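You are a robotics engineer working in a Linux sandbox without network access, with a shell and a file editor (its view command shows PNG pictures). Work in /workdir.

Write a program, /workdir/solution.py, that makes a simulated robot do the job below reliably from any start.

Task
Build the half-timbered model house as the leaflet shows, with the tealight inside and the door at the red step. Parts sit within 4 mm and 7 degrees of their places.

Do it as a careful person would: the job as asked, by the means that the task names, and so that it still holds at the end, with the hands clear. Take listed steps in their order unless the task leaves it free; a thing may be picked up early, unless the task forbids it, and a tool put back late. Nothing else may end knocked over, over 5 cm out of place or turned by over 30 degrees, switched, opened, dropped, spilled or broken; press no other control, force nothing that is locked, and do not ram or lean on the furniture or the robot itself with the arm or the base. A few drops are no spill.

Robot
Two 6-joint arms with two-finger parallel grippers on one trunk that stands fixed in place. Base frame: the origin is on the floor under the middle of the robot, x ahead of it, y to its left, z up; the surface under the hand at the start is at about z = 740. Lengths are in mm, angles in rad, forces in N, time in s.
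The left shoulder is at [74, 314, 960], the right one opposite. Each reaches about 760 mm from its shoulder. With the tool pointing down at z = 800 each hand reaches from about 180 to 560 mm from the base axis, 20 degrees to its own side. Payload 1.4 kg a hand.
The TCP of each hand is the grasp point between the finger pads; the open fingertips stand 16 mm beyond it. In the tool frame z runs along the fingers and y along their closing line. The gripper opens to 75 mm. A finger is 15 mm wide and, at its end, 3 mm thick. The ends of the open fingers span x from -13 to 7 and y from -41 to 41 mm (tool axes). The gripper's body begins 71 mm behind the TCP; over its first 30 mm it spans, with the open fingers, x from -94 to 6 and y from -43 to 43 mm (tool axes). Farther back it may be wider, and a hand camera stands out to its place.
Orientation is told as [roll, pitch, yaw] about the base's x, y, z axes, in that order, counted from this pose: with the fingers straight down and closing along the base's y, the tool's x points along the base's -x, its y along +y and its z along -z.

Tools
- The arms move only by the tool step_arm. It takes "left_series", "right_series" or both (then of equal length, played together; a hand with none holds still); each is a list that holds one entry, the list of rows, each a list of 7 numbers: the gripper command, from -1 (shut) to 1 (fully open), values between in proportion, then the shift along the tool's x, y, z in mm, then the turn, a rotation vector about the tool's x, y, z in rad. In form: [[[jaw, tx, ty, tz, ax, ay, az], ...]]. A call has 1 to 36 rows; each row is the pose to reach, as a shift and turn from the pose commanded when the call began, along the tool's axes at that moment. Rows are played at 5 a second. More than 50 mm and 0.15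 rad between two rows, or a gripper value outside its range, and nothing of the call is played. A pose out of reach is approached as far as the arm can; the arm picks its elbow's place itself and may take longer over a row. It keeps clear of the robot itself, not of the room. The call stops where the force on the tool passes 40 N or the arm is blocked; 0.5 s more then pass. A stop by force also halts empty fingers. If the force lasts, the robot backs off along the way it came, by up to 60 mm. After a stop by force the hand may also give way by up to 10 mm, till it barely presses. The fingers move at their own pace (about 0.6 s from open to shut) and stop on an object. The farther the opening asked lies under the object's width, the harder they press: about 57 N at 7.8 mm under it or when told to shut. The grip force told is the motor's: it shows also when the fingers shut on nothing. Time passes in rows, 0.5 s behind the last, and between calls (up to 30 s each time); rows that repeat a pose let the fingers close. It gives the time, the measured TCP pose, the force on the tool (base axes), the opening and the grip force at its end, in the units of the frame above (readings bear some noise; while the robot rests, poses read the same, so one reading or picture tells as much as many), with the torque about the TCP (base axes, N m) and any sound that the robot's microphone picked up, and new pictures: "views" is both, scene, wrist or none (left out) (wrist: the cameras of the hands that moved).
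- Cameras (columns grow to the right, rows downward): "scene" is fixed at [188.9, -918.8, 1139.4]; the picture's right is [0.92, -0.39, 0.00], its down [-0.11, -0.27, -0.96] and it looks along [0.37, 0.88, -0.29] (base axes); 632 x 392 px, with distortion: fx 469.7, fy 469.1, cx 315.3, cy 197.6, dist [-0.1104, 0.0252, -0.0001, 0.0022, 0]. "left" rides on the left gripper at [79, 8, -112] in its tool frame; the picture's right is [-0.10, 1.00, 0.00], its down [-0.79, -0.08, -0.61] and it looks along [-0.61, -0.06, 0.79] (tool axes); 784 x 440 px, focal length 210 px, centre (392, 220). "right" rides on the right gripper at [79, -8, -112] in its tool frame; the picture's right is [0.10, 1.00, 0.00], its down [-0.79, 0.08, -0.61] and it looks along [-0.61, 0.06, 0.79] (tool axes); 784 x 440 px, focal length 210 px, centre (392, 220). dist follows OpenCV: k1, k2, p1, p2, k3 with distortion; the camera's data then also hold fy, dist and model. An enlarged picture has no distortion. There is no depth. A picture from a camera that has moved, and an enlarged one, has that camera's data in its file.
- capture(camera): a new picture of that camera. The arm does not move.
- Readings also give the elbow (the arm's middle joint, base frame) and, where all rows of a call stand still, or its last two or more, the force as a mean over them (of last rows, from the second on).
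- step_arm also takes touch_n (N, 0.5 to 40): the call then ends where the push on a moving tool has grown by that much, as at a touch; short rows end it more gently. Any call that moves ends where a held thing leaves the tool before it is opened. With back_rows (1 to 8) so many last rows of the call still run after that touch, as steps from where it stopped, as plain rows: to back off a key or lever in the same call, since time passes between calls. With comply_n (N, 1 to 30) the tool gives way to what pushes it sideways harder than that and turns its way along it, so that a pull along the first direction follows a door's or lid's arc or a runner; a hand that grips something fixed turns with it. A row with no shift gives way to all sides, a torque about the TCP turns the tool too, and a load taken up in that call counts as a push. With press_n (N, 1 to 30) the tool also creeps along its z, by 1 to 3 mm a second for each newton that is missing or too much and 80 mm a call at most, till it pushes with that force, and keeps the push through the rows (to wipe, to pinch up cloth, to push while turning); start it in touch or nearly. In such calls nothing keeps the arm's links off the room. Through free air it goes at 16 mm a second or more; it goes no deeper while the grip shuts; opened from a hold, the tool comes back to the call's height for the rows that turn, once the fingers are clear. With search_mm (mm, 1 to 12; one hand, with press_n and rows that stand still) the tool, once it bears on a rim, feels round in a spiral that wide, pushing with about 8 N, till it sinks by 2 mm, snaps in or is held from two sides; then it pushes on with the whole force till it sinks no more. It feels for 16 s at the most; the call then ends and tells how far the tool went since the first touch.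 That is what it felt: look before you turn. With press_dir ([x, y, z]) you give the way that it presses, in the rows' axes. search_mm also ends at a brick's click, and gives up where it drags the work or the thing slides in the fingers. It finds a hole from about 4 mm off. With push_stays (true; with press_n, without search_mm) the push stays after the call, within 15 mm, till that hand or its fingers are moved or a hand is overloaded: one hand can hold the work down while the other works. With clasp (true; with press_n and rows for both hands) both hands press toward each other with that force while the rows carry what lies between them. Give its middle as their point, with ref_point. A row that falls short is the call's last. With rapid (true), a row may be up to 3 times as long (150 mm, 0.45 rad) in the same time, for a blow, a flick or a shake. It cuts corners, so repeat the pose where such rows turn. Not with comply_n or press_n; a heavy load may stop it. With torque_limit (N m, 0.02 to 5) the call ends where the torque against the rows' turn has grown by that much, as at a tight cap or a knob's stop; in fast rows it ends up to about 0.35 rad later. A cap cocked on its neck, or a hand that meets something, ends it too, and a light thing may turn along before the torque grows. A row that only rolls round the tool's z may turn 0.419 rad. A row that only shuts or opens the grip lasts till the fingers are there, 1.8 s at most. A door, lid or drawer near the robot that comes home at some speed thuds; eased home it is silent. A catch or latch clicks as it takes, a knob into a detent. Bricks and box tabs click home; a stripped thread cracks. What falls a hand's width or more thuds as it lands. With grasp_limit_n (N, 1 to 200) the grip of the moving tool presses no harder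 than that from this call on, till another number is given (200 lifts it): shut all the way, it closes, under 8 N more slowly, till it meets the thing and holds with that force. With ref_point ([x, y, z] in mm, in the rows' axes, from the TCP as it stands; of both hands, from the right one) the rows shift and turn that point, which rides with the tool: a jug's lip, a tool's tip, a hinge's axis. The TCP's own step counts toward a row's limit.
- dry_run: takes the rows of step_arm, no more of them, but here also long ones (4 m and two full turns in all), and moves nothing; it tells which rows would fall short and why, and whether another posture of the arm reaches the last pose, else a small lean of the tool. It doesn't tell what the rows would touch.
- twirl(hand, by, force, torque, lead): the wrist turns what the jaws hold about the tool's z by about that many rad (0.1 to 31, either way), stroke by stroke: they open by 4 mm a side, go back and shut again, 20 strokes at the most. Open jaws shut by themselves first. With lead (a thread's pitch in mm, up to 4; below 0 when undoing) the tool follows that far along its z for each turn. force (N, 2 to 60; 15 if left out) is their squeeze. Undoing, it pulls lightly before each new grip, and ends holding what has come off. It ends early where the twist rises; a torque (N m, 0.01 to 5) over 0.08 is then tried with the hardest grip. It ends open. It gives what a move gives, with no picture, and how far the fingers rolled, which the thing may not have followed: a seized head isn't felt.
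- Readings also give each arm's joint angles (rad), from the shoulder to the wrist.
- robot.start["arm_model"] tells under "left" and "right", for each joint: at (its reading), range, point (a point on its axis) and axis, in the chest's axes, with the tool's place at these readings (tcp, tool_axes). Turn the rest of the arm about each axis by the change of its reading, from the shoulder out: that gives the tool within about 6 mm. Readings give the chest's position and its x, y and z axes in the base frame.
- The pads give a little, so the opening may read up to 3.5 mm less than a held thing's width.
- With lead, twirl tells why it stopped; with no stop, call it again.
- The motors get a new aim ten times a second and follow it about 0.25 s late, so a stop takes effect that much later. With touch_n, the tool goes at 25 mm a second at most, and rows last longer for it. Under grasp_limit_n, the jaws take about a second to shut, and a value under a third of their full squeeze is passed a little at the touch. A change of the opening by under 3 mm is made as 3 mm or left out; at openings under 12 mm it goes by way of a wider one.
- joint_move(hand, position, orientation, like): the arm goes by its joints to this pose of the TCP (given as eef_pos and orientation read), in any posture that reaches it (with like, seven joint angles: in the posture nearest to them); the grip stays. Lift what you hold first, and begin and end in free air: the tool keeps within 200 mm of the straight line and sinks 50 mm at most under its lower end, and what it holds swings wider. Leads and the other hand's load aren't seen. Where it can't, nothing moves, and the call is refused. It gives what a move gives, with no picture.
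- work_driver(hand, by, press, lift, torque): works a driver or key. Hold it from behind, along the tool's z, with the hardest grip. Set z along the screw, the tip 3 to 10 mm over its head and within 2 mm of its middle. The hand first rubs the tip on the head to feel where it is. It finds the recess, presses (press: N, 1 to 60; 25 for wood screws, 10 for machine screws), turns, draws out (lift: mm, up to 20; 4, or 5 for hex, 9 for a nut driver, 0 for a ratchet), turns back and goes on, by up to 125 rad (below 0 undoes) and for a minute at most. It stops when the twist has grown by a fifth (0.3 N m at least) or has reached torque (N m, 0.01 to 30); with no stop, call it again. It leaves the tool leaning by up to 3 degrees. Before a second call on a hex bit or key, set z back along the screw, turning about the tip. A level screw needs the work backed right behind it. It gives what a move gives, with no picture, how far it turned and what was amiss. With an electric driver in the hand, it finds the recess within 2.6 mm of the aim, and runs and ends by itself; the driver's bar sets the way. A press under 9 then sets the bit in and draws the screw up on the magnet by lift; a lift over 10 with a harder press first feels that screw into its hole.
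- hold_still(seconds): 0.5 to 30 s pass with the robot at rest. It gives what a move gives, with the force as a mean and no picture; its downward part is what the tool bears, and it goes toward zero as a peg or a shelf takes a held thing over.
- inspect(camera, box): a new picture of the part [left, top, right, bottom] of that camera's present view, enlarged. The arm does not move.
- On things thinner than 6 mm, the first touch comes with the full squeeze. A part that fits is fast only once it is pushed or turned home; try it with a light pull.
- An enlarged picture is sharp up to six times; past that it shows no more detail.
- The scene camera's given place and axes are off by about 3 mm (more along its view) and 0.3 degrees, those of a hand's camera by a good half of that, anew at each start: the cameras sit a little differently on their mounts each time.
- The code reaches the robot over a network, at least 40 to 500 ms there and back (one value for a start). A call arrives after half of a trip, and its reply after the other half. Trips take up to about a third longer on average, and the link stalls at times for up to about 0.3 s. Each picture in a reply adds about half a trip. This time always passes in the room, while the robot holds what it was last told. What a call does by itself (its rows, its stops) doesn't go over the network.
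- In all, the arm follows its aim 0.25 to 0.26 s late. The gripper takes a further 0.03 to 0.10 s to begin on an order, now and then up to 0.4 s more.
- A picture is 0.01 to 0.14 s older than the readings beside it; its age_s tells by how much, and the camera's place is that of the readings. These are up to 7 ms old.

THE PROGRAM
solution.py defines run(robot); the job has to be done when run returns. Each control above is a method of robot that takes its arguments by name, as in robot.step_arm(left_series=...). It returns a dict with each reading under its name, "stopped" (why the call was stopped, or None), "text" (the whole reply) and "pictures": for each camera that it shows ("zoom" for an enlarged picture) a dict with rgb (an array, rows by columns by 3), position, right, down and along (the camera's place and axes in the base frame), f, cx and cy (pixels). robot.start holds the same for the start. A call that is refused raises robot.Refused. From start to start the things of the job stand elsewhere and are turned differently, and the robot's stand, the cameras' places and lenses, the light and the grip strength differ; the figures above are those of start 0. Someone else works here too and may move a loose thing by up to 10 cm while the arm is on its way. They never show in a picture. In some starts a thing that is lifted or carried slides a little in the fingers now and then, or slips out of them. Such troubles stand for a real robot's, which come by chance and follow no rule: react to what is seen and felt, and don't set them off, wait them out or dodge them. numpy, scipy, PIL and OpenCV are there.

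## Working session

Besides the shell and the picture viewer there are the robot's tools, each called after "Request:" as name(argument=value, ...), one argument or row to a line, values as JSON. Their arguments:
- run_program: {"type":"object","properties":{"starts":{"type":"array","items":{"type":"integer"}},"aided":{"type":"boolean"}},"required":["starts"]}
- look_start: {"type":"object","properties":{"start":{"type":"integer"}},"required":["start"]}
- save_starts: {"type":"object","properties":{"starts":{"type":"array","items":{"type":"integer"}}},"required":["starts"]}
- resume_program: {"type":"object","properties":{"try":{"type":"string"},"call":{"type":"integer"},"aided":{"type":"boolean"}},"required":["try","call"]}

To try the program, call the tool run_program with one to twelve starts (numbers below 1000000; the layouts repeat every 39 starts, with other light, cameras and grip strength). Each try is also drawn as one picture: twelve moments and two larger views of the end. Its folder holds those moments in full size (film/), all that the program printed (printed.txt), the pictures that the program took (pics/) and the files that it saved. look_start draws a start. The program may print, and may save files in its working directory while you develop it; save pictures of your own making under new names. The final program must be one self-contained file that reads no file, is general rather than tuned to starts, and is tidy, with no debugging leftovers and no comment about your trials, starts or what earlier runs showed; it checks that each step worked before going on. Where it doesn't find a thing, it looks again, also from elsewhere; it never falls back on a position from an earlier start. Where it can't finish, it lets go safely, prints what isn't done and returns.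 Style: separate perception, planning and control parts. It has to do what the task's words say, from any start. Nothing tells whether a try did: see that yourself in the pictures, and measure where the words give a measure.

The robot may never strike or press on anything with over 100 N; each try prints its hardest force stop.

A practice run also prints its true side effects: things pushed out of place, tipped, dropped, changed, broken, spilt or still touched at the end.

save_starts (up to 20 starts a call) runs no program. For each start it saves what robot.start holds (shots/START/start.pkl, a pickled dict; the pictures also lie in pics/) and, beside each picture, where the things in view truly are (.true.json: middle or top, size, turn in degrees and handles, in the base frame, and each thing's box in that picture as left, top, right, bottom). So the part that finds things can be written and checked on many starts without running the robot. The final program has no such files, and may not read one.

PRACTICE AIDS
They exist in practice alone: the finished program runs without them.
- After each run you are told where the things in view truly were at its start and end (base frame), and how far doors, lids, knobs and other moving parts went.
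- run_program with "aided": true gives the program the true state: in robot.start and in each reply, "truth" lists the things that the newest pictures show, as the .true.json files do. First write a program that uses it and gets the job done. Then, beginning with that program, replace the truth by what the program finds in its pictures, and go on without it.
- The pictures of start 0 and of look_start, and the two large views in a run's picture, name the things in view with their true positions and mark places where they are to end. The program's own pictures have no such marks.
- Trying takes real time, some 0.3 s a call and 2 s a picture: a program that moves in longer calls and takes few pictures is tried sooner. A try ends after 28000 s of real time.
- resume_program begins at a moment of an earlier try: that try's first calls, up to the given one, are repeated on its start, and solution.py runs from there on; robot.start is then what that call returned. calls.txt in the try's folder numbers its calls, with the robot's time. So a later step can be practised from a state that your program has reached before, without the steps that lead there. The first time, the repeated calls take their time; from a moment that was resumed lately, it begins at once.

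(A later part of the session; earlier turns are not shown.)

```bash
cd /workdir && cat src/60_control.py src/65_crew.py src/70_skills.py
```

```text
# ======================================================================
# Control: moving the soft arms along planned ways
# ======================================================================

ROW_SHIFT, ROW_TURN, MOST_ROWS = 44.0, 0.13, 36
STIFFNESS = np.array([76.0, 80.0, 70.0, 10.5, 10.0, 10.0]) * 1000  # N mm for one rad
FRICTION = np.array([4.5, 15.0, 9.0, 5.0, 9.0, 8.0]) / 1000  # how far a joint lags its command
SHAKE = np.array([6.0, 16.0, -13.0, 8.0, 10.0, 8.0]) / 1000  # just frees every joint
DYING_SHAKE = np.array([2.2, -2.0, 1.8, -1.6, 1.4, -1.2, 1.0, 0.0])[:, None] * SHAKE
STRAIGHT_ELBOW = 0.34
STRETCHED = 0.8  # from this angle of the shoulder on, the arm swings for a while after a move
HARDEST_PUSH, DRAG_PRESS = 14.0, 4.5


class Trouble(Exception):
    """A step didn't go as planned."""


class Missing(Trouble):
    def __init__(self, thing):
        super().__init__(f"the {thing.kind.name} isn't where it was")
        self.thing = thing


def read_pose(reply, name):
    return pose(reply[name + "_eef_pos"], Rotation.from_euler("xyz", reply[name + "_orientation"]).as_matrix() @ FINGERS_DOWN)


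def paced(path, side, pace):
    """Picks rows from a dense path of joint angles, easing in and out; at pace 1 they are the longest allowed."""
    tools = forward(path, side)
    shifts = np.linalg.norm(np.diff(tools[:, :3, 3], axis=0), axis=1)
    turns = np.linalg.norm(np.diff(tools[:, :3, :3], axis=0), axis=(1, 2)) * ROOT_HALF
    effort = np.r_[0, np.cumsum(np.maximum(shifts / ROW_SHIFT, turns / ROW_TURN) + 1e-9)]
    for count in itertools.count(1):
        steps = np.minimum(pace, 0.35 * np.minimum(np.arange(1, count + 1), np.arange(count, 0, -1)))
        if steps.sum() >= effort[-1]:
            marks = np.cumsum(steps) / steps.sum() * effort[-1]
            return np.stack([np.interp(marks, effort, column) for column in path.T], 1)


def against_friction(start, rows):
    """Leads each joint by its lag, in the direction in which it is about to move."""
    before, after = np.vstack([start, start, rows])[:len(rows)], np.vstack([rows, rows[-1], rows[-1]])[2:]
    return rows + FRICTION * np.clip((after - before) / (0.3 * FRICTION), -1, 1)


def push_lead(joints, side, force, point=(0, 0, 0)):
    """How far the commands have to lead the joints for a point on the tool to push with a force."""
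    lever = forward(joints, side)[:3, :3] @ point
    return tool_jacobian(joints, side).T @ np.r_[force, np.cross(lever, force)] / STIFFNESS


class Arm:
    """Commands one arm. Rows are joint angles as the motors read them; poses are true ones."""

    def __init__(self, robot, world, hand):
        self.robot, self.world, self.hand = robot, world, hand
        self.command, self.command_known, self.resting = None, False, True
        self.jaw, self.support = FULL_OPENING, 0.4 * UP  # the force that makes up for the arm's sag
        self.take_in(robot.start)

    def take_in(self, reply):
        name = self.hand.name
        self.posture = reply[name + "_joint angles"]
        self.world.take_readings(self.hand, joints_for(read_pose(reply, name), self.hand.side), reply[name + "_width"])

    def take_command(self):
        """Makes the present pose the commanded one, from which all rows count."""
        self.command = forward(self.hand.read_joints, self.hand.side)
        angles = Rotation.from_matrix(self.command[:3, :3] @ FINGERS_DOWN).as_euler("xyz")
        with contextlib.suppress(self.robot.Refused):
            self.take_in(self.robot.joint_move(hand=self.hand.name, position=self.command[:3, 3].tolist(),
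                                               orientation=angles.tolist(), like=self.posture))
            self.command_known = True

    def send(self, tools, jaws, **options):
        """Has the tool go through poses as they are read, in as few calls as the limits allow."""
        while tools:
            series, last = [], self.command
            while tools and len(series) < MOST_ROWS and gap(self.command, last)[1] < 2.4:
                share = 1 / max(1.0, *np.divide(gap(last, tools[0]), (49.0, 0.147)))
                self.jaw = jaws[0] if share < 1 else jaws.pop(0)
                last = blend(last, tools[0], share) if share < 1 else tools.pop(0)
                series.append([float(2 * self.jaw / FULL_OPENING - 1), *pose_twist(inverse(self.command) @ last).tolist()])
            try:
                reply = self.robot.step_arm(**{self.hand.name + "_series": [series]}, **options)
            except self.robot.Refused as refusal:
                raise Trouble(f"a move of the {self.hand.name} arm was refused: {refusal}") from None
            self.command = last
            self.take_in(reply)
            self.resting = self.hand.joints[1] < STRETCHED and np.linalg.norm(reply[self.hand.name + "_force"]) < 4
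            if reply["stopped"] or "out of reach" in reply["text"]:
                self.command, self.command_known = read_pose(reply, self.hand.name), False
                raise Trouble(f"the {self.hand.name} arm stopped: {reply['stopped'] or 'out of reach'}")

    def come_to_rest(self):
        """Waits till the arm has stopped swinging, since a picture is older than its readings."""
        for _ in range(6):
            if not self.resting:
                before = self.hand.pose
                self.take_in(self.robot.hold_still(seconds=0.5))
                self.resting = gap(before, self.hand.pose)[0] < 1.0

    def play(self, rows, jaws=None):
        if not self.command_known:
            self.take_command()
        side, force = self.hand.side, self.support + UP * sum(thing.kind.weight for thing in self.world.riders(self.hand))
        rows = np.array([row + push_lead(row, side, force) for row in rows])
        rows[:, 2] = np.maximum(rows[:, 2], STRAIGHT_ELBOW)
        self.send(list(forward(rows, side)), [self.jaw] * len(rows) if jaws is None else jaws)

    def rows_for(self, tools):
        rows = self.hand.reading_for(joints_for(tools, self.hand.side))
        if joint_room(rows).min() < -0.05:
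            raise Trouble(f"the {self.hand.name} arm can't reach that far")
        return rows

    def travel(self, corners, opening=None):
        """Follows a path of true joint angles through free air."""
        path = np.vstack([np.linspace(a, b, 40) for a, b in zip(corners, corners[1:])])
        rows = paced(self.hand.reading_for(path), self.hand.side, 1.0)
        rows = np.vstack([against_friction(self.hand.read_joints, rows), rows[-1]])
        half = len(rows) // 2
        self.play(rows, [self.jaw] * half + [self.jaw if opening is None else opening] * (len(rows) - half))

    def straight_rows(self, tools, pace):
        rows, at = [], self.hand.pose
        for tool in tools:
            path = self.rows_for(np.array([blend(at, tool, share) for share in np.linspace(0, 1, 12)]))
            rows.append(against_friction(path[0], paced(path, self.hand.side, pace)))
            at = tool
        return np.vstack(rows), path[-1]

    def glide(self, *tools, pace=0.35):
        """Moves the tool along straight lines."""
        rows, end = self.straight_rows(tools, pace)
        self.play(np.vstack([rows, rows[-1], end]))

    def settle(self, tool, point=(0, 0, 0), within=1.0, pace=0.35, tries=3):
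        """Brings a point on the tool to rest at its place, shaking the joints free of their friction."""
        rows, end = self.straight_rows([tool], pace)
        for attempt in range(tries):
            lead_in = rows if attempt == 0 and gap(self.hand.pose, tool)[0] > 6 else np.zeros((0, 6))
            self.play(np.vstack([lead_in, end + DYING_SHAKE]))
            miss = apply(tool, point) - apply(self.hand.pose, point)
            self.support = np.clip(self.support + 0.05 * miss.clip(-3, 3), -2, 2)
            if np.linalg.norm(miss) < within:
                break

    def press(self, tools, forces, point=(0, 0, 0)):
        """Goes through poses and pushes, one for each row, with shaking joints."""
        rows = self.rows_for(np.array(tools)) + [push_lead(self.hand.joints, self.hand.side, force, point) for force in forces]
        self.play(np.vstack([rows + 1.3 * SHAKE * (-1.0) ** np.arange(len(rows))[:, None], rows[-1]]))

    def push(self, tools, tip, force, down):
        """Pushes a load along a path with a point of the tool, and fits the force to how far that lags."""
        self.press([blend(self.hand.pose, tools[0], share) for share in (0.3, 0.6, 0.9, 1, 1)],
                   np.outer([0, 0.2, 0.5, 0.8, 1], -down * UP), tip)
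        applied = 0.0
        for before, tool in zip(tools, tools[1:]):
            way = unit((tool - before)[:3, 3] * (1, 1, 0))
            shares = np.linspace(0, 1, 4 + int(abs(force - applied) / 2))[1:]
            self.press([blend(before, tool, share) for share in shares],
                       np.outer(applied + shares * (force - applied), way) - down * UP, tip)
            lag = (apply(tool, tip) - apply(self.hand.pose, tip)) @ way
            applied, force = force, np.clip(force + 0.08 * np.clip(lag, -15, 15), 0, HARDEST_PUSH)

    def drag(self, tools, tip):
        """Presses a point of the tool on a thing and draws it along a path, briskly so that the point doesn't creep."""
        self.press([blend(self.hand.pose, tools[0], share) for share in (0.3, 0.6, 0.9, 1, 1, 1)],
                   np.outer([0, 0.2, 0.4, 0.6, 0.8, 1], -DRAG_PRESS * UP), tip)
        first, *path = self.rows_for(tools[::2])
        force = DRAG_PRESS * (0.5 * unit((tools[-1] - tools[0])[:3, 3] * (1, 1, 0)) - UP)
        rows = against_friction(first, np.array(path)) + [push_lead(row, self.hand.side, force, tip) for row in path]
        self.play(np.vstack([rows, rows[-1]]))

    def relax(self):
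        self.play([self.hand.read_joints] * 2)

    def set_jaw(self, opening, **options):
        """Opens or shuts the fingers while the arm stays as it is."""
        self.send([self.command] * 2, [opening] * 2, **options)
# ======================================================================
# Control: both arms, and their ways through free air
# ======================================================================


class Crew:
    def __init__(self, robot):
        self.world = world = World()
        self.arms = {hand: Arm(robot, world, hand) for hand in map(world.add_hand, ("left", "right"))}
        self.cameras = {hand: Camera(arm) for hand, arm in self.arms.items()}
        self.planner, self.rng = Planner(world), np.random.default_rng(1)

    def other(self, hand):
        return self.world.hands[1 - self.world.hands.index(hand)]

    def held(self, hand):
        return next(iter(self.world.riders(hand)), None)

    def cover(self, hand, opening=None):
        """Points that stand for the hand and what it holds."""
        movers = hand_bodies(hand.opening) + ([] if opening is None else hand_bodies(opening)[:2])
        return cover_of(movers + [(thing.kind.hull, thing.place) for thing in self.world.riders(hand)])

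    def go_to(self, hand, joints, opening=None):
        room = self.planner.room(hand, other_joints=[self.other(hand).joints])
        corners, dip = room.route(hand.joints, joints, self.cover(hand, opening), self.rng)
        if dip > TRAVEL_GAP / 2:
            raise Trouble(f"the {hand.name} arm has no clear way")
        self.arms[hand].travel(corners, opening)

    def step_aside(self, hand):
        """Sends a hand to where it waits and watches."""
        if np.abs(hand.joints - self.planner.waiting[hand]).max() > 0.1:
            self.go_to(hand, self.planner.waiting[hand], None if self.held(hand) else FULL_OPENING)

    def make_way_for(self, hand):
        """Has the other hand step aside; if this one is in its way, this one goes first."""
        try:
            self.step_aside(self.other(hand))
        except Trouble:
            self.step_aside(hand)
            self.step_aside(self.other(hand))

    def post_watcher(self, hand, thing, setting):
        """Has the other hand look at a held part's goal from the side that this hand's camera can't see."""
        watcher, goal = self.other(hand), setting.goal
        tool = goal.pose @ inverse(thing.place)
        postures = [hand.joints] + [joints_for(each, hand.side) for each in (tool, shifted(tool, setting.retreat.corners[-1]))]
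        room = self.planner.room(watcher, other_joints=postures)
        screens = [Body(each.kind.hull, each.pose) for each in self.world.riders(goal.support)]
        screens += [Body(shape, shifted(tool, goal.depth * goal.way_out) @ inner) for shape, inner in hand_bodies(hand.opening)[2:]]
        points = apply(shifted(goal.pose, (goal.depth + ENTRY_GAP) * goal.way_out), self.rng.choice(thing.kind.hull.cover, 10))
        joints = watching_joints(room, points, tool[:3, 1], screens, self.rng)
        if joints is not None:
            with contextlib.suppress(Trouble):
                self.go_to(watcher, joints)

    def choose_waiting(self, house):
        for hand in self.world.hands:
            joints = waiting_joints(self.planner.room(hand), house, np.random.default_rng(0))
            self.planner.waiting[hand] = self.planner.waiting[hand] if joints is None else joints

    @staticmethod
    @contextlib.contextmanager
    def noting_snags(hand, tool):
        """After trouble with a pose of the tool, plans prefer other poses."""
        try:
            yield
        except Trouble:
            hand.snags.append(tool)
            raise

    @contextlib.contextmanager
    def way_out(self, hand, *tools):
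        """On trouble in close quarters, the hand backs out through these poses."""
        try:
            yield
        except Trouble:
            with contextlib.suppress(Trouble):
                self.arms[hand].glide(*tools)
            raise
# ======================================================================
# Control: shoving a thing, taking a part, and setting it into its place
# ======================================================================

GENTLE_GRIP, FULL_GRIP = 15, 200
DABS = 15
DAB_DEPTH = 3.8
MOST_TRIM = np.array([2.5, 2.5, 0.03])


class Insertion:
    """Lowers a held part into its seat, dabbing until it finds the way in."""

    def __init__(self, crew, hand, thing, goal):
        self.world, self.arm, self.thing, self.goal = crew.world, crew.arms[hand], thing, goal
        self.way_in = np.r_[ENTRY_SHIFTS.get(thing.kind, (0, 0)), 0.0] if goal.final else np.zeros(3)
        self.aside, self.trim = self.way_in, np.zeros(3)  # in x, y and yaw: where it aims, and what the arm needs on top
        self.lag = 2.3  # so far the part stays over its command on the way down
        self.misses, self.jams, self.rng = 0, 0, crew.rng

    @property
    def offset(self):
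        return inverse(self.world.seat_pose(self.thing.kind, self.goal)) @ self.thing.pose

    @property
    def height(self):
        return self.offset[2, 3]

    @property
    def foot(self):
        return apply(self.thing.place, (0, 0, self.thing.kind.hull.low[2]))

    def tool_at(self, height):
        x, y, yaw = self.aside + self.trim
        return self.world.seat_pose(self.thing.kind, self.goal) @ flat_pose(x, y, height, yaw) @ inverse(self.thing.place)

    def hover(self, height, **options):
        self.arm.settle(self.tool_at(height), self.foot, **options)

    def lower(self, heights, force=0.0):
        forces = np.outer(np.linspace(0, force, len(heights)), -self.goal.pose[:3, 2])
        self.arm.press([self.tool_at(height - self.lag) for height in heights], forces, self.foot)
        self.world.loosen(self.thing, between_pads(self.thing, 0.3, 0.4 * DEG))
        for touched in self.world.carriers(self.thing.kind):
            self.world.loosen(touched, spread(0.15, 0.15, 0, 0.15 * DEG, 0.15 * DEG, 0.1 * DEG))
        self.world.loosen(self.goal.support, sliding(self.goal.support, 0.2, 0.1 * DEG))

    @property
    def leniency(self):
        """A shallow seat can't be told from its rim for sure, so each miss makes the bounds wider."""
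        return min(0.3 * self.misses, 1.5) * (self.goal.depth < 5)

    def is_past(self, rim):
        return self.height < rim - 1.3 + self.leniency

    def is_astray(self):
        return abs(self.offset[0, 3]) > SIDE_PLAY.get(self.thing.kind, np.inf)

    def aim_anew(self):
        self.misses += 1
        self.trim *= self.misses % 5 > 0
        self.aside = self.way_in + self.rng.uniform(-1, 1, 3) * (1, 1, 0.008) * min(0.3 * (self.misses - 1), 1.6)

    def learn_from_miss(self, rim):
        """Makes up for how the arm strayed in a dab that met the rim, and aims a little elsewhere."""
        miss = np.r_[self.offset[:2, 3], yaw_of(self.offset)] - self.aside
        self.trim = np.clip(self.trim - 0.4 * np.clip(miss, -MOST_TRIM, MOST_TRIM), -MOST_TRIM, MOST_TRIM)
        self.lag = min(self.lag + 0.7 * max(self.height - rim - 0.8, 0), 5.5)
        self.aim_anew()

    def dab(self, rim):
        """Comes down lightly on a rim; tells whether the part went past it."""
        top, bottom = np.clip(self.height, rim, rim + 2) + 3 + self.lag, max(rim - DAB_DEPTH, -1.0)
        self.lower(np.r_[top, top, top, np.linspace(top, bottom, 9)[1:], bottom, bottom])
        return self.is_past(rim)

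    def sink(self):
        """Follows the guides down; tells whether the part is near enough home to be let go."""
        stride, force = 5.0, 0.0
        while self.height > 1.5 and force < 4 and not self.is_astray():
            before = self.height
            self.lower(np.linspace(before, max(before - stride, -1.0), 7)[1:], force)
            if self.height < before - min(0.3 * stride, 0.5 * before):
                stride = 16.0
            elif self.height > self.goal.depth - 3 and force >= 1.5 * self.jams:
                self.jams += 1
                break
            else:
                stride, force = 5.0, force + 1.5
        if self.height > min(0.35 * self.goal.depth + 0.6, 7) + self.leniency or self.is_astray():
            return False
        self.aside = self.aside - 1.2 * self.way_in
        self.lower(np.linspace(self.height, -1.0, 6), 0.7)
        return True


class Builder:
    def __init__(self, crew, lookout):
        self.crew, self.lookout, self.world, self.arms = crew, lookout, crew.world, crew.arms
        self.gripped = 0.0  # the opening at which the fingers last met a part

    def check_place(self, hand, thing, must_show):
        before = thing.pose
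        there = self.lookout.locate(hand, thing)
        if there is False or must_show and not there:
            raise Missing(base_of(thing))
        distance, angle = offset_between(thing.kind, thing.pose, before)
        if distance > 14 or angle > 10 * DEG:
            raise Trouble(f"the {base_of(thing).kind.name} stands elsewhere now")

    def reach_for(self, hand, thing, station, approach):
        """Brings the tool to a pose that is given in a thing's frame."""
        arm, way = self.arms[hand], approach.corners[-1]
        self.crew.make_way_for(hand)
        self.crew.go_to(hand, joints_for(shifted(thing.pose @ station, way), hand.side), approach.opening)
        self.check_place(hand, thing, True)
        above = shifted(thing.pose @ station, way)
        with self.crew.way_out(hand, above):
            arm.glide(above, shifted(thing.pose @ station, unit(way) * 6))
            self.check_place(hand, thing, False)
            arm.settle(thing.pose @ station, within=2.0, tries=2)

    def shove(self, shove):
        """Pushes a thing over the table with the shut fingers, and looks where it has got to."""
        hand, thing, arm = shove.hand, shove.thing, self.arms[shove.hand]
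        self.reach_for(hand, thing, shifted(shove.tools[0], 5 * UP), shove.approach)
        first = thing.pose
        tools = first @ shove.tools
        with contextlib.suppress(Trouble):
            if shove.drags:
                arm.drag(tools, shove.tip)
            else:
                arm.push(tools, shove.tip, 0.6 * thing.kind.weight, min(0.6 * thing.kind.weight, 1.5))
        arm.relax()
        start, end, tip = (apply(tool, shove.tip) for tool in (tools[0], tools[-1], hand.pose))
        share = np.clip((tip - start) @ (end - start) / ((end - start) @ (end - start)), 0, 1.3)
        self.world.reset(thing, None, first @ blend(np.eye(4), shove.path[-1], share), sliding(thing, 4, 4 * DEG, 0.3))
        apart = shifted(hand.pose, 6 * UP if shove.drags else 3 * UP + SHOVE_GAP * unit((tools[-2] - tools[-1])[:3, 3]))
        arm.glide(apart, shifted(apart, shove.retreat.corners[-1]))
        if not self.lookout.locate(hand, thing, (12, 14 * DEG)):
            self.lookout.search(thing)
        if gap(thing.pose, first)[0] < 0.2 * gap(shove.path[-1], np.eye(4))[0]:
            thing.futile.add((hand, shove.contact))

    def take(self, thing, taking):
        """Grips a part and lifts it into free air."""
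        hand, arm = taking.hand, self.arms[taking.hand]
        thing.haunts, thing.fumbles = [Goal(thing.support, thing.place, guided_depth(thing))] * (thing.support is not None), 0
        self.reach_for(hand, thing, taking.station, taking.approach)
        arm.set_jaw(0, grasp_limit_n=GENTLE_GRIP if thing.kind is TEALIGHT else FULL_GRIP)
        if not max(taking.width - 5.5, 1.0) < hand.opening < taking.width + 3:
            arm.set_jaw(taking.approach.opening)
            arm.glide(shifted(hand.pose, taking.approach.corners[-1]))
            self.world.loosen(base_of(thing), sliding(base_of(thing), 4, 4 * DEG))
            raise Missing(thing)
        if thing.support is not None:
            self.world.loosen(thing.support, sliding(thing.support, 1.0, 0.5 * DEG))
        self.world.hand_over(thing, hand)
        self.centre_in_hand(thing, taking)
        self.gripped = hand.opening
        lift = [shifted(hand.pose, corner) for corner in taking.lift.corners]
        with self.crew.way_out(hand, lift[-1]):
            arm.glide(*lift)
        self.check_grip(hand)

    def centre_in_hand(self, thing, taking):
        """The closing fingers have centred the part and set it square between them."""
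        slack = gap(taking.grip, taking.station)[1] > 1e-3
        if slack:
            thing.place = inverse(taking.grip) @ taking.station @ thing.place
        self.world.loosen(thing, between_pads(thing, 2.5 if slack else 0.7, (4 if slack else 1) * DEG, 5, 5 * DEG))
        information = np.linalg.inv(between_pads(thing, 300, 3, 0.3, 0.5 * DEG))
        self.world.absorb(thing, taking.hand, inverse(taking.grip), information)

    def has_grip(self, hand):
        return max(self.gripped - 5.0, 1.0) < hand.opening < self.gripped + 5.0

    def check_grip(self, hand):
        if not self.has_grip(hand):
            raise Trouble(f"the {self.crew.held(hand).kind.name} has left the fingers")

    def set_down(self, thing, setting):
        """Carries a held part to its goal and lets it go there."""
        hand, goal, arm = setting.hand, setting.goal, self.arms[setting.hand]
        thing.haunts, thing.fumbles = [goal] * (goal.support is not None) + thing.haunts[-1:], thing.fumbles + 1
        self.crew.make_way_for(hand)
        self.crew.go_to(hand, joints_for(shifted(goal.pose @ inverse(thing.place), setting.entry.corners[-1]), hand.side))
        self.check_grip(hand)
        if goal.support is not None:
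            self.crew.post_watcher(hand, thing, setting)
        self.lookout.sight_work(hand, thing, goal, False)
        if np.any(np.greater(gap(inverse(thing.place), setting.grip), (9, 7 * DEG))):
            raise Trouble(f"the {thing.kind.name} has shifted in the fingers")
        with self.crew.way_out(hand, *(shifted(goal.pose @ inverse(thing.place), corner) for corner in setting.entry.corners)):
            if goal.support is None:
                self.lay_down(hand, goal.pose @ inverse(thing.place))
            else:
                self.insert(hand, thing, goal, setting.entry)
        arm.relax()
        arm.set_jaw(setting.retreat.opening)
        self.world.hand_over(thing, goal.support)
        arm.glide(shifted(hand.pose, setting.retreat.corners[-1]))
        if goal.support is None:
            level = rot_z(yaw_of(thing.pose @ inverse(goal.pose))) @ goal.pose[:3, :3]
            self.world.reset(thing, None, pose((*thing.pose[:2, 3], goal.pose[2, 3]), level), sliding(thing, 2, 2 * DEG, 0.3))
        else:
            self.lookout.confirm(hand, thing, goal)

    def lay_down(self, hand, tool):
        self.arms[hand].settle(shifted(tool, 2 * ENTRY_GAP * UP), tries=1)
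        self.arms[hand].press(shifted(tool, np.outer(np.linspace(2, -3.3, 7), UP)), np.outer(np.linspace(0, 0.5, 7), -UP))

    def insert(self, hand, thing, goal, entry):
        insertion, rims = Insertion(self.crew, hand, thing, goal), [goal.depth]
        if goal.depth > 50 and np.hypot(*np.subtract(*entry.corners)[:2]) < 1:
            rims = [*PEG_TOPS, goal.depth]
        elif goal.depth > 50:
            self.arms[hand].settle(shifted(insertion.tool_at(0), entry.corners[-1]), insertion.foot, 1.5)
        insertion.hover(rims[0] + 2 * ENTRY_GAP, tries=1)
        missed = None
        for _ in range(DABS + len(rims)):
            self.lookout.sight_work(hand, thing, goal, True)
            self.check_grip(hand)
            if missed is not None:
                insertion.learn_from_miss(missed)
            rim = next((each for each in rims if not insertion.is_past(each)), goal.depth)
            missed = None if insertion.dab(rim) else rim
            if missed is None and rim == goal.depth:
                if insertion.sink():
                    return
                insertion.aim_anew()
                if insertion.height < rim - 6:
                    self.arms[hand].glide(insertion.tool_at(rim + ENTRY_GAP))
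        raise Trouble(f"the {thing.kind.name} doesn't go into its place")
```

```bash
cd /workdir && cat dev/ins.sh; seg(){ awk -v a=$2 -v b=$3 '$1>=a && $1<=b' runs/027_start$1/trace.txt | cut -c1-170; }; echo == 204; seg 204 950 985 | grep -v "q0.00"; echo; seg 204 1130 1180 | grep -v "q0.00" | grep -vE "fit (corner|wall|plaster|brick|door|window|timber|gable|teal)"
```

```text
#!/bin/bash
# dev/ins.sh RUN_startN t0 t1 : dabs, compact
awk -v a=$2 -v b=$3 '$1>=a && $1<=b' /workdir/runs/$1/trace.txt | grep -E "press|work|SET|DONE|PRINT|TAKE" | sed -E 's/ sd .*//;s/ seat \[-?0.0 -?0.0\]//;s/ w [0-9.]+$//;s/^ *[0-9.]+ //;s/ +/ /g' | cut -c1-120
== 204
 951.9 c509   travel right 3 [388 -315 961] w 74.8
 955.6 c510   travel left 2 [684 125 802] w 37.6
 958.0 c513   view left zoom 2.2
 958.0 c513     fit ridge beam q0.88 n273 [-3.4 -3.8 -3.6][0.5 0.1 0.0]  
 958.0 c513     fit ridge beam q0.87 n275 [-3.9 -3.8 -3.6][0.5 -0.0 -0.0] wide 
 960.5 c514   glide miss [-1.1 2.6 -0.3] w 37.6
 962.9 c517   view left zoom 1.6
 962.9 c517     fit ridge beam q0.38 n159 [-1.9 -2.0 1.3][0.1 0.8 -1.2]  
 962.9 c517     fit ridge beam q0.55 n171 [-3.8 -12.4 -1.0][0.3 0.4 4.7] wide 
 965.3 c518   glide miss [-1.1 2.0 -4.8] w 37.6
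 965.3 c518 PRINT Setback: the left arm can't reach that far.
 965.3 c518 TAKE ridge beam left (710,118,746 y126) cost 3.7 lean 50 slack 0 grip [50.0 0.0 17.0] cpu 117
 966.9 c519   travel left 2 [666 165 775] w 37.6
 969.3 c522   view left zoom 3.0
 969.3 c522     fit ridge beam q0.15 n423 [-5.1 9.5 1.0][0.6 -0.2 -1.5]  
 969.3 c522     fit ridge beam q0.85 n272 [8.6 13.6 -0.9][-0.1 -0.0 -4.5] wide 
 969.3 c522 PRINT Setback: the ridge beam stands elsewhere now.
 969.3 c522 TAKE ridge beam left (694,117,746 y122) cost 3.4 lean 50 slack 15 grip [0.0 0.0 12.0] cpu 117
 971.9 c523   travel left 3 [676 138 796] w 74.8
 974.3 c526   view left zoom 2.1
 974.3 c526     fit ridge beam q0.72 n424 [0.0 4.0 -3.7][-0.2 -0.2 -0.2]  
 974.3 c526     fit ridge beam q0.73 n422 [0.1 3.9 -3.6][-0.3 -0.3 -0.2] wide 
 976.9 c527   glide miss [1.3 2.0 3.0] w 74.8
 978.1 c529   view left zoom 1.8
 978.1 c529     fit ridge beam q0.69 n373 [-0.7 0.6 -0.8][0.8 -0.0 -0.2]  
 978.1 c529     fit ridge beam q0.69 n373 [-0.8 0.6 -0.8][0.8 -0.0 -0.1] wide 
 981.1 c530   settle miss [-0.0 1.5 -0.1] [0.3 0.1 0.4] sag [0.2 0.1 -0.1]
 982.6 c531   jaw 0 -> 13.2 grip 56.2
 984.4 c532   glide miss [-1.6 0.7 -7.7] w 13.2
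 984.4 c532 SET ridge beam (364,108,923 y174) cost 0.2 lean 49 

1136.2 c607   press 13 to 3.7 f0 [-0.1 1.1 3.5][-0.6 0.5 0.2] aim [1.1 1.9] [1.0 -1.0] w 25.2
1138.3 c608   press 6 to -1.0 f0.0 [0.2 2.6 0.9][-0.2 0.8 0.0] aim [1.1 1.9] [1.0 -1.0] w 25.2
1140.4 c609   press 6 to -1.0 f0.7 [0.4 2.4 0.5][0.2 0.7 -0.3] aim [1.1 -0.7] [1.0 -1.0] w 25.2
1142.9 c611   jaw 44 -> 44.0 grip 0.1
1144.6 c612   glide miss [0.8 -1.2 -0.1] w 44.0
1144.6 c613   view left zoom 2.1
1144.6 c614   view right zoom 2.3
1144.6 c614     fit plinth q0.60 n266 [-0.6 3.3 -0.5][0.0 0.1 1.0]  
1144.6 c614     fit plinth q0.61 n264 [-0.7 3.1 -0.6][-0.0 0.2 1.0] wide 
1144.6 c614     fit plinth q0.70 n289 [-0.5 0.4 -0.7][-0.1 0.2 0.6]  
1144.6 c614     fit plinth q0.70 n294 [-0.5 0.4 -0.8][-0.1 0.2 0.6] wide 
1144.6 c614     fit roof half q0.89 n523 [-1.3 1.0 0.8][0.2 0.5 -0.2]  
1144.6 c614     fit roof half q0.83 n272 [-1.3 0.5 0.2][0.1 0.4 0.2]  
1144.6 c614     fit roof half q0.89 n523 [-1.3 1.0 0.8][0.2 0.5 -0.2]  
1144.6 c614     fit roof half q0.89 n524 [-1.4 1.0 0.8][0.2 0.5 -0.2] wide 
1144.6 c614     fit roof half q0.83 n271 [-0.2 0.2 0.0][-0.0 0.0 0.4]  
1144.6 c614     fit roof half q0.89 n521 [-0.0 0.3 0.3][0.0 0.0 -0.1]  
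1144.6 c614     fit ridge beam q0.70 n815 [-0.1 -0.4 1.5][-2.3 -0.1 0.1]  
1144.6 c614 DONE roof half [-2.0 0.5 -0.0][0.2 -0.0 -0.4]
1144.6 c614 TAKE roof half right (633,-128,745 y-83) cost 0.8 lean 30 slack 0 grip [0.0 -4.7 19.0] cpu 158
1144.6 c614   ROUTE DIP 66
1152.7 c615   travel right 3 [387 -316 962] w 74.8
1157.0 c616   travel left 2 [360 366 1015] w 75.2
1160.0 c617   travel right 2 [606 -133 807] w 49.6
1161.2 c619   view right zoom 2.3
1161.2 c619     fit roof half q0.07 n730 [1.5 1.1 -0.0][0.1 -0.0 -0.8]  
1161.2 c619     fit roof half q0.11 n770 [0.3 -15.6 0.0][-0.1 -0.6 -5.3] wide 
1161.2 c619 PRINT Setback: the roof half isn't where it was.
1161.2 c619 SEARCH roof half (633,-128,745 y-83)
1161.2 c620   view left zoom 6.0
1161.2 c621   view right zoom 1.1
1161.2 c621     fit roof half q0.86 n508 [-0.4 0.6 -1.8][-0.1 -0.5 -5.1] wide 
1161.2 c621     fit roof half q0.68 n516 [0.4 -0.6 -1.9][0.0 0.4 -5.0] wide 
1161.2 c621     fit roof half q0.91 n31 [-1.0 -3.2 -4.2][-0.3 0.1 0.0]  
1161.2 c621 FOUND roof half (566,-118,745 y-123) up [0.0 -0.0 1.0]
1161.2 c621 TAKE roof half right (566,-118,745 y-123) cost 0.3 lean 20 slack 0 grip [0.0 -4.7 16.5] cpu 159
1166.2 c622   travel right 3 [549 -108 811] w 49.6
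1167.5 c624   view right zoom 2.3
1167.5 c624     fit roof half q0.88 n723 [0.1 0.6 0.4][-0.2 0.1 0.1]  
1167.5 c624     fit roof half q0.88 n723 [0.1 0.6 0.4][-0.2 0.1 0.1] wide 
1169.9 c625   glide miss [-0.6 -0.1 0.8] w 49.6
1171.0 c627   view right zoom 1.9
1171.0 c627     fit roof half q0.88 n705 [1.6 2.2 -0.2][-0.1 -0.0 -0.2]  
1171.0 c627     fit roof half q0.88 n704 [1.6 2.2 -0.2][-0.1 -0.0 -0.2] wide 
1174.2 c628   settle miss [-0.3 -1.0 1.2] [0.1 -0.0 0.1] sag [-0.1 0.1 0.0]
1175.5 c629   jaw 0 -> 25.2 grip 56.3
1177.2 c630   glide miss [-2.9 -1.6 -6.0] w 25.2
1177.2 c630 SET roof half (362,65,899 y-6) cost 0.3 lean 65 
```

```bash
cd /workdir && seg(){ awk -v a=$2 -v b=$3 '$1>=a && $1<=b' runs/027_start$1/trace.txt | cut -c1-170; }; echo == 218; seg 218 880 1030 | grep -v "q0.00" | grep -vE "fit (corner|wall|plaster|door|window|timber|gable|teal|plinth)|view"; echo == 197;  seg 197 1480 1520 | grep -v "q0.00" | grep -vE "fit (corner|wall|plaster|brick|door|window|timber|gable|teal)"
```

```text
== 218
 884.6 c479   travel left 3 [541 293 857] w 29.9
 885.8 c481     fit panel rack q0.76 n631 [-1.4 0.2 -1.7][-0.0 0.5 0.1]  
 885.8 c481     fit panel rack q0.76 n631 [-1.4 0.2 -1.7][-0.0 0.5 0.1] wide 
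 885.8 c481     fit brick panel q0.59 n258 [-0.2 -1.9 -0.3][-1.6 -0.0 0.3]  
 885.8 c481     fit brick panel q0.57 n264 [0.0 -2.0 1.2][-1.6 3.1 0.6] wide 
 888.4 c482   glide miss [-0.2 -0.7 -0.6] w 29.9
 889.5 c484     fit panel rack q0.75 n637 [0.4 0.2 -0.4][0.2 0.0 -0.2]  
 889.5 c484     fit panel rack q0.75 n636 [0.4 0.2 -0.4][0.2 0.0 -0.2] wide 
 889.5 c484     fit brick panel q0.55 n246 [-0.1 -0.3 -0.6][-0.1 0.1 0.3]  
 889.5 c484     fit brick panel q0.74 n244 [-1.5 2.4 1.7][2.3 1.9 0.3] wide 
 894.9 c486   settle miss [1.3 1.2 1.2] [0.3 -0.7 0.2] sag [0.2 0.3 0.8]
 896.2 c487   jaw 0 -> 5.0 grip 56.6
 897.9 c488   glide miss [-1.0 -0.5 0.1] w 5.0
 897.9 c488 SET brick panel (430,4,764 y96) cost 0.2 lean 20 
 904.5 c490   travel left 3 [430 8 959] w 5.0
 905.6 c492     fit brick panel q0.66 n280 [3.9 -1.1 1.1][-0.6 -1.2 0.7]  
 905.6 c492     fit brick panel q0.66 n279 [4.1 -1.0 1.6][-0.6 -1.1 0.5] wide 
 905.6 c493     fit brick panel q0.77 n268 [-1.7 -0.0 -0.7][0.5 1.0 -0.4]  
 905.6 c493     fit brick panel q0.78 n265 [-2.1 0.2 -0.5][0.6 1.2 -0.4] wide 
 905.6 c493     fit brick panel q0.73 n329 [-0.7 0.0 0.6][0.0 0.5 0.6]  
 905.6 c493   work [5.3 -0.7 124.4][-0.7 -0.5 1.2] seat [0.0 0.0] sd [0.36 0.23 0.27 0.14 0.18 0.16]
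 910.0 c494   settle miss [0.1 0.2 0.1] [0.1 -0.3 0.0] sag [0.2 0.3 0.8]
 910.0 c495     fit brick panel q0.63 n375 [1.0 -0.2 0.5][0.0 -0.6 0.2]  
 910.0 c495     fit brick panel q0.64 n362 [-1.3 -0.1 1.2][0.0 1.0 0.3] wide 
 910.0 c496     fit brick panel q0.73 n129 [-0.7 -0.0 -0.9][-0.1 0.1 -0.3]  
 910.0 c496     fit brick panel q0.75 n129 [-0.6 -0.1 -1.0][-0.1 0.4 -0.2] wide 
 910.0 c496   work [-0.7 1.2 108.8][-0.2 -0.2 -0.0] seat [0.0 0.0] sd [0.26 0.18 0.23 0.11 0.14 0.13]
 914.7 c497   press 13 to 99.2 f0 [-0.3 -1.8 100.2][-0.5 0.3 0.1] aim [0.0 0.0] [0.0 0.0] w 5.0
 914.7 c498     fit brick panel q0.63 n379 [1.2 -0.2 0.5][0.1 -0.9 0.3]  
 914.7 c498     fit brick panel q0.58 n395 [4.5 -0.2 -1.9][-0.1 -4.5 0.3] wide 
 914.7 c499     fit brick panel q0.67 n126 [-0.8 -0.4 -0.7][-0.1 0.7 -0.1]  
 914.7 c499     fit brick panel q0.68 n125 [-1.3 -0.2 -0.5][0.0 1.4 -0.3] wide 
 914.7 c499   work [-0.8 -0.7 100.6][-0.5 -0.1 0.1] seat [0.0 0.0] sd [0.28 0.17 0.23 0.10 0.18 0.12]
 919.4 c500   press 13 to 87.2 f0 [-0.1 -0.7 85.0][-0.4 0.1 0.2] aim [0.0 0.0] [0.0 0.0] w 5.0
 919.4 c501     fit brick panel q0.62 n359 [1.3 -0.2 -0.6][0.1 -1.3 0.4]  
 919.4 c501     fit brick panel q0.62 n359 [1.8 -0.2 -1.5][0.1 -2.2 0.5] wide 
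 919.4 c502     fit brick panel q0.68 n125 [-1.1 -0.5 -0.3][-0.0 1.0 -0.0]  
 919.4 c502     fit brick panel q0.68 n126 [-1.9 -0.1 0.1][0.0 1.8 -0.2] wide 
 919.4 c502   work [0.2 -0.3 85.2][-0.3 -0.3 0.4] seat [0.0 0.0] sd [0.30 0.17 0.22 0.10 0.19 0.11]
 924.0 c503   press 13 to 74.2 f0 [-1.8 -0.6 76.0][-0.9 0.3 0.4] aim [0.0 0.0] [0.0 0.0] w 5.0
 926.2 c504   press 6 to 71.0 f0.0 [-4.6 -2.2 75.2][-0.9 1.5 -0.0] aim [0.0 0.0] [0.0 0.0] w 5.0
 926.2 c505     fit brick panel q0.63 n359 [0.3 -0.1 -0.0][0.2 -0.4 0.4]  
 926.2 c505     fit brick panel q0.65 n353 [1.6 -0.1 -1.4][0.1 -1.8 0.5] wide 
 926.2 c506     fit brick panel q0.77 n112 [-0.6 -0.4 -0.0][0.2 0.6 -0.2]  
 926.2 c506     fit brick panel q0.77 n115 [-1.1 -0.1 0.3][0.2 1.2 -0.3] wide 
 926.2 c506   work [-5.2 -1.1 76.0][-0.8 1.7 -0.1] seat [0.0 0.0] sd [0.31 0.17 0.23 0.09 0.20 0.12]
 930.9 c507   press 13 to 74.2 f0 [-2.1 -2.4 76.4][-0.9 0.5 0.5] aim [0.0 0.0] [0.0 0.0] w 5.0
 933.0 c508   press 6 to 71.4 f0.0 [-3.8 -2.3 75.8][-1.1 1.2 0.2] aim [0.0 0.0] [0.0 0.0] w 5.0
 933.0 c509     fit brick panel q0.66 n361 [-1.1 -0.1 0.6][0.3 1.0 0.7]  
 933.0 c509     fit brick panel q0.60 n375 [4.2 -0.1 -2.7][0.2 -4.2 0.5] wide 
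 933.0 c510     fit brick panel q0.74 n110 [0.2 0.1 -0.2][0.1 0.1 -0.3]  
 933.0 c510     fit brick panel q0.76 n110 [0.5 -0.1 -0.3][0.1 0.2 -0.3] wide 
 933.0 c510   work [-4.2 -2.3 76.3][-0.9 2.1 0.5] seat [0.0 0.0] sd [0.29 0.16 0.22 0.09 0.18 0.11]
 937.9 c511   press 13 to 74.2 f0 [-2.0 -4.6 77.3][-1.0 0.7 0.4] aim [0.3 -0.1] [0.0 0.0] w 5.0
 937.9 c512     fit brick panel q0.66 n370 [0.2 -0.0 0.3][0.2 -0.1 0.5]  
 937.9 c512     fit brick panel q0.66 n366 [0.3 -0.0 1.0][0.3 0.3 0.5] wide 
 937.9 c513     fit brick panel q0.75 n118 [-0.3 0.3 -0.8][0.0 0.2 -0.5]  
 937.9 c513     fit brick panel q0.75 n119 [0.1 -0.1 -1.2][0.0 0.3 -0.3] wide 
 937.9 c513   work [-3.1 -2.8 77.1][-0.7 0.6 0.2] seat [0.0 0.0] sd [0.28 0.16 0.22 0.09 0.18 0.11]
 942.9 c514   press 13 to 74.2 f0 [-1.4 -0.3 76.6][-0.6 0.5 0.2] aim [-0.1 -0.6] [1.0 1.0] w 5.0
 944.9 c515   press 6 to 71.6 f0.0 [-0.5 -0.6 76.2][-1.0 0.8 0.0] aim [-0.1 -0.6] [1.0 1.0] w 5.0
 947.0 c516   press 6 to 71.2 f1.5 [-0.7 -0.4 75.8][-0.6 1.1 -0.0] aim [-0.1 -0.6] [1.0 1.0] w 5.0
 947.0 c517     fit brick panel q0.67 n337 [0.4 -0.1 -0.0][0.1 -0.5 0.4]  
 947.0 c517     fit brick panel q0.67 n333 [0.4 -0.1 0.0][0.1 -0.5 0.4] wide 
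 947.0 c518     fit brick panel q0.71 n122 [-0.3 -0.0 -0.4][-0.1 0.3 -0.3]  
 947.0 c518     fit brick panel q0.72 n122 [-0.1 -0.1 -0.5][-0.0 0.5 -0.3] wide 
 947.0 c518   work [-0.7 -0.0 76.3][-0.5 0.9 -0.0] seat [0.0 0.0] sd [0.29 0.16 0.22 0.09 0.18 0.11]
 952.0 c519   press 13 to 74.2 f0 [-1.6 -2.2 76.9][-0.8 0.7 -0.4] aim [0.1 0.2] [1.0 1.0] w 5.0
 953.1 c521     fit brick panel q0.66 n346 [0.0 -0.1 0.3][0.1 0.1 0.4]  
 953.1 c521     fit brick panel q0.66 n347 [2.2 -0.1 -1.3][-0.0 -1.8 0.2] wide 
 953.1 c522     fit brick panel q0.69 n128 [-0.3 0.2 -0.7][0.1 0.4 -0.4]  
 953.1 c522     fit brick panel q0.72 n129 [0.3 -0.1 -1.0][0.2 0.8 -0.4] wide 
 953.1 c522   work [-1.7 -0.2 76.6][-0.5 0.8 -0.5] seat [0.0 0.0] sd [0.29 0.16 0.21 0.08 0.19 0.10]
 958.2 c523   press 13 to 74.2 f0 [0.9 -1.2 72.0][-0.5 0.1 0.1] aim [0.5 1.0] [0.0 0.0] w 5.0
 960.3 c524   press 6 to 67.0 f0.0 [-0.7 -0.3 68.0][-0.7 0.5 0.2] aim [0.5 1.0] [0.0 0.0] w 5.0
 962.4 c525   press 6 to 52.0 f0.0 [-0.4 -0.1 52.6][-0.8 0.4 0.3] aim [0.5 1.0] [0.0 0.0] w 5.0
 964.5 c526   press 6 to 36.6 f0.0 [0.2 -0.8 39.2][-0.8 0.6 0.2] aim [0.5 1.0] [0.0 0.0] w 5.0
 966.6 c527   press 6 to 23.2 f0.0 [-0.9 -1.3 25.0][-0.9 0.6 0.0] aim [0.5 1.0] [0.0 0.0] w 5.0
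 968.6 c528   press 6 to 9.0 f0.0 [-1.0 -1.6 12.7][-0.8 0.6 0.2] aim [0.5 1.0] [0.0 0.0] w 5.0
 970.8 c529   press 6 to -1.0 f0.0 [-1.1 -0.8 1.5][-0.8 0.3 0.1] aim [0.5 1.0] [0.0 0.0] w 5.0
 972.8 c530   press 6 to -1.0 f0.7 [-0.0 -1.0 0.2][-0.8 0.2 0.2] aim [0.5 1.0] [0.0 0.0] w 5.0
 975.2 c532   jaw 24 -> 24.1 grip 0.1
 976.9 c533   glide miss [1.2 -0.2 -0.4] w 24.1
 976.9 c535     fit brick panel q0.70 n196 [0.7 -0.9 0.5][-0.0 0.0 -1.0]  
 976.9 c535     fit brick panel q0.80 n114 [0.3 -0.6 0.3][-0.2 0.3 -0.5]  
 976.9 c535     fit brick panel q0.70 n196 [0.7 -0.9 0.5][-0.0 0.0 -1.0]  
 976.9 c535     fit brick panel q0.81 n230 [7.7 -1.1 10.6][-0.2 -3.5 -0.7] wide 
 976.9 c535     fit brick panel q0.42 n150 [2.5 1.3 -0.4][-0.4 -0.0 0.4]  
 976.9 c535 PRINT Setback: the brick panel stands 10.7 mm and 4 degrees off.
 976.9 c535 TAKE brick panel right (430,10,774 y95) cost 0.7 lean 33 slack 0 grip [8.0 0.0 62.0] cpu 126
 982.4 c536   travel left 3 [356 317 1026] w 74.9
 986.1 c537   travel right 2 [431 9 891] w 30.6
 986.1 c538     fit brick panel q0.81 n166 [-1.7 -0.2 -0.9][0.1 1.1 0.5]  
 986.1 c538     fit brick panel q0.81 n199 [-2.2 0.0 5.8][0.9 1.0 2.0] wide 
 988.9 c539   glide miss [-1.1 -1.9 1.5] w 30.6
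 988.9 c540     fit brick panel q0.84 n132 [0.3 0.4 -0.0][0.9 0.8 1.4]  
 988.9 c540     fit brick panel q0.82 n67 [0.8 0.1 -0.3][0.7 0.8 1.3] wide 
 992.2 c541   settle miss [-1.2 -0.7 0.8] [-0.0 -0.1 -0.1] sag [0.1 0.0 0.3]
 993.5 c542   jaw 0 -> 5.0 grip 56.9
 996.2 c543   glide miss [1.5 2.1 0.7] w 5.0
 996.2 c543 SET brick panel (429,3,764 y95) cost 0.2 lean 30 
 997.3 c544   travel right 2 [432 8 962] w 5.0
 999.6 c545   travel left 2 [287 173 1083] w 74.9
 999.6 c546     fit brick panel q0.66 n367 [-2.7 -0.2 -5.1][0.5 -0.4 -0.2]  
 999.6 c546     fit brick panel q0.69 n398 [-7.3 -0.3 -9.7][0.1 3.5 0.3] wide 
 999.6 c547     fit brick panel q0.77 n342 [-0.4 0.2 -4.5][0.1 1.8 0.4]  
 999.6 c547     fit brick panel q0.76 n346 [-0.8 -0.0 -4.7][0.1 1.9 0.3] wide 
 999.6 c547     fit brick panel q0.75 n353 [-0.3 -0.1 0.1][-0.2 0.3 0.8]  
 999.6 c547   work [-2.9 -3.3 119.1][0.1 0.7 0.1] seat [0.0 0.0] sd [0.29 0.23 0.28 0.14 0.16 0.15]
1003.9 c548   settle miss [-0.2 -0.1 3.0] [0.1 -0.1 0.0] sag [0.1 0.0 0.2]
1005.0 c550     fit brick panel q0.70 n460 [-0.8 -0.2 -2.0][-0.3 0.0 0.2]  
1005.0 c550     fit brick panel q0.67 n491 [-3.9 -0.6 -4.2][-0.5 3.1 -0.1] wide 
1005.0 c550     ODDS brick panel 37
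1005.0 c551     fit brick panel q0.79 n163 [0.1 -0.1 -0.6][-0.2 0.2 0.4]  
1005.0 c551     fit brick panel q0.79 n163 [-0.2 -0.3 -0.9][-0.2 0.4 0.3] wide 
1005.0 c551   work [-0.9 -0.0 110.8][-0.3 0.1 0.3] seat [0.0 0.0] sd [0.22 0.18 0.23 0.11 0.13 0.12]
1010.0 c552   press 13 to 99.2 f0 [-0.0 -2.0 98.3][-0.3 -0.0 -0.1] aim [0.0 0.0] [0.0 0.0] w 5.0
1010.0 c553     fit brick panel q0.70 n455 [-0.5 0.1 -0.9][-0.1 0.2 0.2]  
1010.0 c553     fit brick panel q0.70 n458 [-0.5 0.1 -1.3][-0.1 0.5 0.3] wide 
1010.0 c554     fit brick panel q0.77 n173 [0.3 -0.3 -0.1][-0.1 0.1 0.1]  
1010.0 c554     fit brick panel q0.77 n172 [0.4 -0.2 -0.0][-0.1 0.1 0.1] wide 
1010.0 c554   work [-0.8 -2.0 97.2][-0.3 0.2 -0.1] seat [0.0 0.0] sd [0.22 0.17 0.22 0.10 0.16 0.11]
1014.9 c555   press 13 to 87.2 f0 [0.0 0.3 86.7][-0.1 0.1 -0.1] aim [0.0 0.0] [0.0 0.0] w 5.0
1014.9 c556     fit brick panel q0.68 n416 [0.1 0.1 -0.5][0.0 0.1 0.1]  
1014.9 c556     fit brick panel q0.68 n415 [-0.4 -0.1 -0.9][-0.0 0.6 -0.0] wide 
1014.9 c557     fit brick panel q0.73 n179 [0.4 -0.3 -0.3][-0.2 -0.1 0.2]  
1014.9 c557     fit brick panel q0.74 n179 [0.4 -0.2 -0.3][-0.2 -0.1 0.2] wide 
1014.9 c557   work [-1.1 0.2 85.8][-0.1 0.2 -0.3] seat [0.0 0.0] sd [0.23 0.16 0.22 0.09 0.16 0.11]
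1019.7 c558   press 13 to 74.2 f0 [-0.6 -1.0 74.1][-0.2 -0.1 -0.1] aim [0.0 0.0] [0.0 0.0] w 5.0
1021.8 c559   press 6 to 69.1 f0.0 [1.7 -0.7 70.1][-0.2 -0.2 0.0] aim [0.0 0.0] [0.0 0.0] w 5.0
1023.9 c560   press 6 to 54.1 f0.0 [1.0 -0.3 53.2][-0.1 -0.2 0.0] aim [0.0 0.0] [0.0 0.0] w 5.0
1026.0 c561   press 6 to 37.2 f0.0 [0.8 -2.0 41.6][-0.4 -0.3 0.0] aim [0.0 0.0] [0.0 0.0] w 5.0
1028.1 c562   press 6 to 25.6 f0.0 [1.2 -0.8 25.5][-0.2 -0.4 0.0] aim [0.0 0.0] [0.0 0.0] w 5.0
== 197
1480.7 c699   view left zoom 1.9
1480.7 c699     fit roof half q0.90 n716 [-0.2 0.1 0.2][-0.0 0.1 -0.0]  
1480.7 c699     fit roof half q0.90 n716 [-0.2 0.1 0.2][-0.0 0.1 -0.0] wide 
1486.7 c701   settle miss [0.2 -0.3 1.9] [-0.0 -0.3 0.2] sag [0.1 0.1 0.1]
1488.3 c702   jaw 0 -> 25.1 grip 59.2
1490.2 c703   glide miss [-1.7 -0.9 -5.0] w 25.1
1490.2 c703 SET roof half (317,529,745 y-95) cost 0.2 lean 30 REST
1494.0 c704   travel left 4 [312 530 794] w 25.1
1494.0 c705   view left zoom 1.9
1494.0 c705     fit roof half q0.88 n707 [0.1 0.2 -0.2][-0.1 0.0 -0.3]  
1494.0 c705     fit roof half q0.88 n707 [0.1 0.2 -0.2][-0.0 0.0 -0.3] wide 
1494.0 c705   work [-0.5 3.1 20.5][0.2 0.7 -0.5] seat [0.0 0.0] sd [1.46 1.45 0.95 0.26 0.28 0.33]
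1497.7 c706   settle miss [-1.2 -0.9 0.4] [-0.1 0.0 -0.0] sag [0.2 0.1 0.0]
1503.1 c709   jaw 44 -> 44.1 grip 0.0
1505.0 c710   glide miss [1.6 -0.3 1.4] w 44.1
1505.0 c710 DONE roof half [-2.5 3.4 0.0][0.0 0.0 -0.1]
1505.0 c710 TAKE roof half left (321,531,745 y-95) cost 0.1 lean 10 slack 0 grip [0.0 -4.7 16.5] cpu 171
1508.5 c711   travel left 3 [324 531 810] w 50.1
1508.5 c712   view left zoom 2.6
1508.5 c712     fit roof half q0.14 n684 [-0.4 1.3 0.0][-0.0 0.5 0.5]  
1508.5 c712     fit roof half q0.12 n688 [-1.1 16.5 2.0][0.5 -0.1 1.5] wide 
1508.5 c712 PRINT Setback: the roof half isn't where it was.
1508.5 c712 SEARCH roof half (321,531,745 y-95)
1508.5 c713   view left zoom 1.4
1508.5 c714   view right zoom 5.6
1508.5 c714     fit roof half q0.83 n564 [-1.4 2.1 4.4][-0.2 0.4 0.1] wide 
1508.5 c714     fit roof half q0.45 n563 [-0.1 -3.1 -1.0][0.6 0.7 -0.1] wide 
1508.5 c714     fit roof half q0.91 n168 [-1.0 1.4 1.3][-0.3 0.1 0.2]  
1508.5 c714 FOUND roof half (248,564,745 y-94) up [-0.0 -0.0 1.0]
1508.5 c714 TAKE roof half left (248,564,745 y-94) cost 0.1 lean 10 slack 0 grip [0.0 -4.7 16.5] cpu 172
1513.3 c715   travel left 2 [254 564 810] w 50.1
1513.3 c716   view left zoom 2.6
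1513.3 c716     fit roof half q0.86 n709 [-2.4 -1.4 2.7][-0.3 0.3 0.2]  
1513.3 c716     fit roof half q0.86 n709 [-2.4 -1.4 2.7][-0.3 0.3 0.2] wide 
1516.3 c717   glide miss [-0.6 -2.8 0.4] w 50.1
1516.3 c718   view left zoom 2.2
1516.3 c718     fit roof half q0.91 n688 [-0.4 -0.1 1.9][-0.4 0.2 -0.1]  
1516.3 c718     fit roof half q0.91 n689 [-0.4 -0.1 1.9][-0.4 0.2 -0.1] wide 
1519.8 c719   settle miss [0.1 -0.2 0.9] [0.1 0.1 -0.2] sag [0.2 0.1 -0.0]
```

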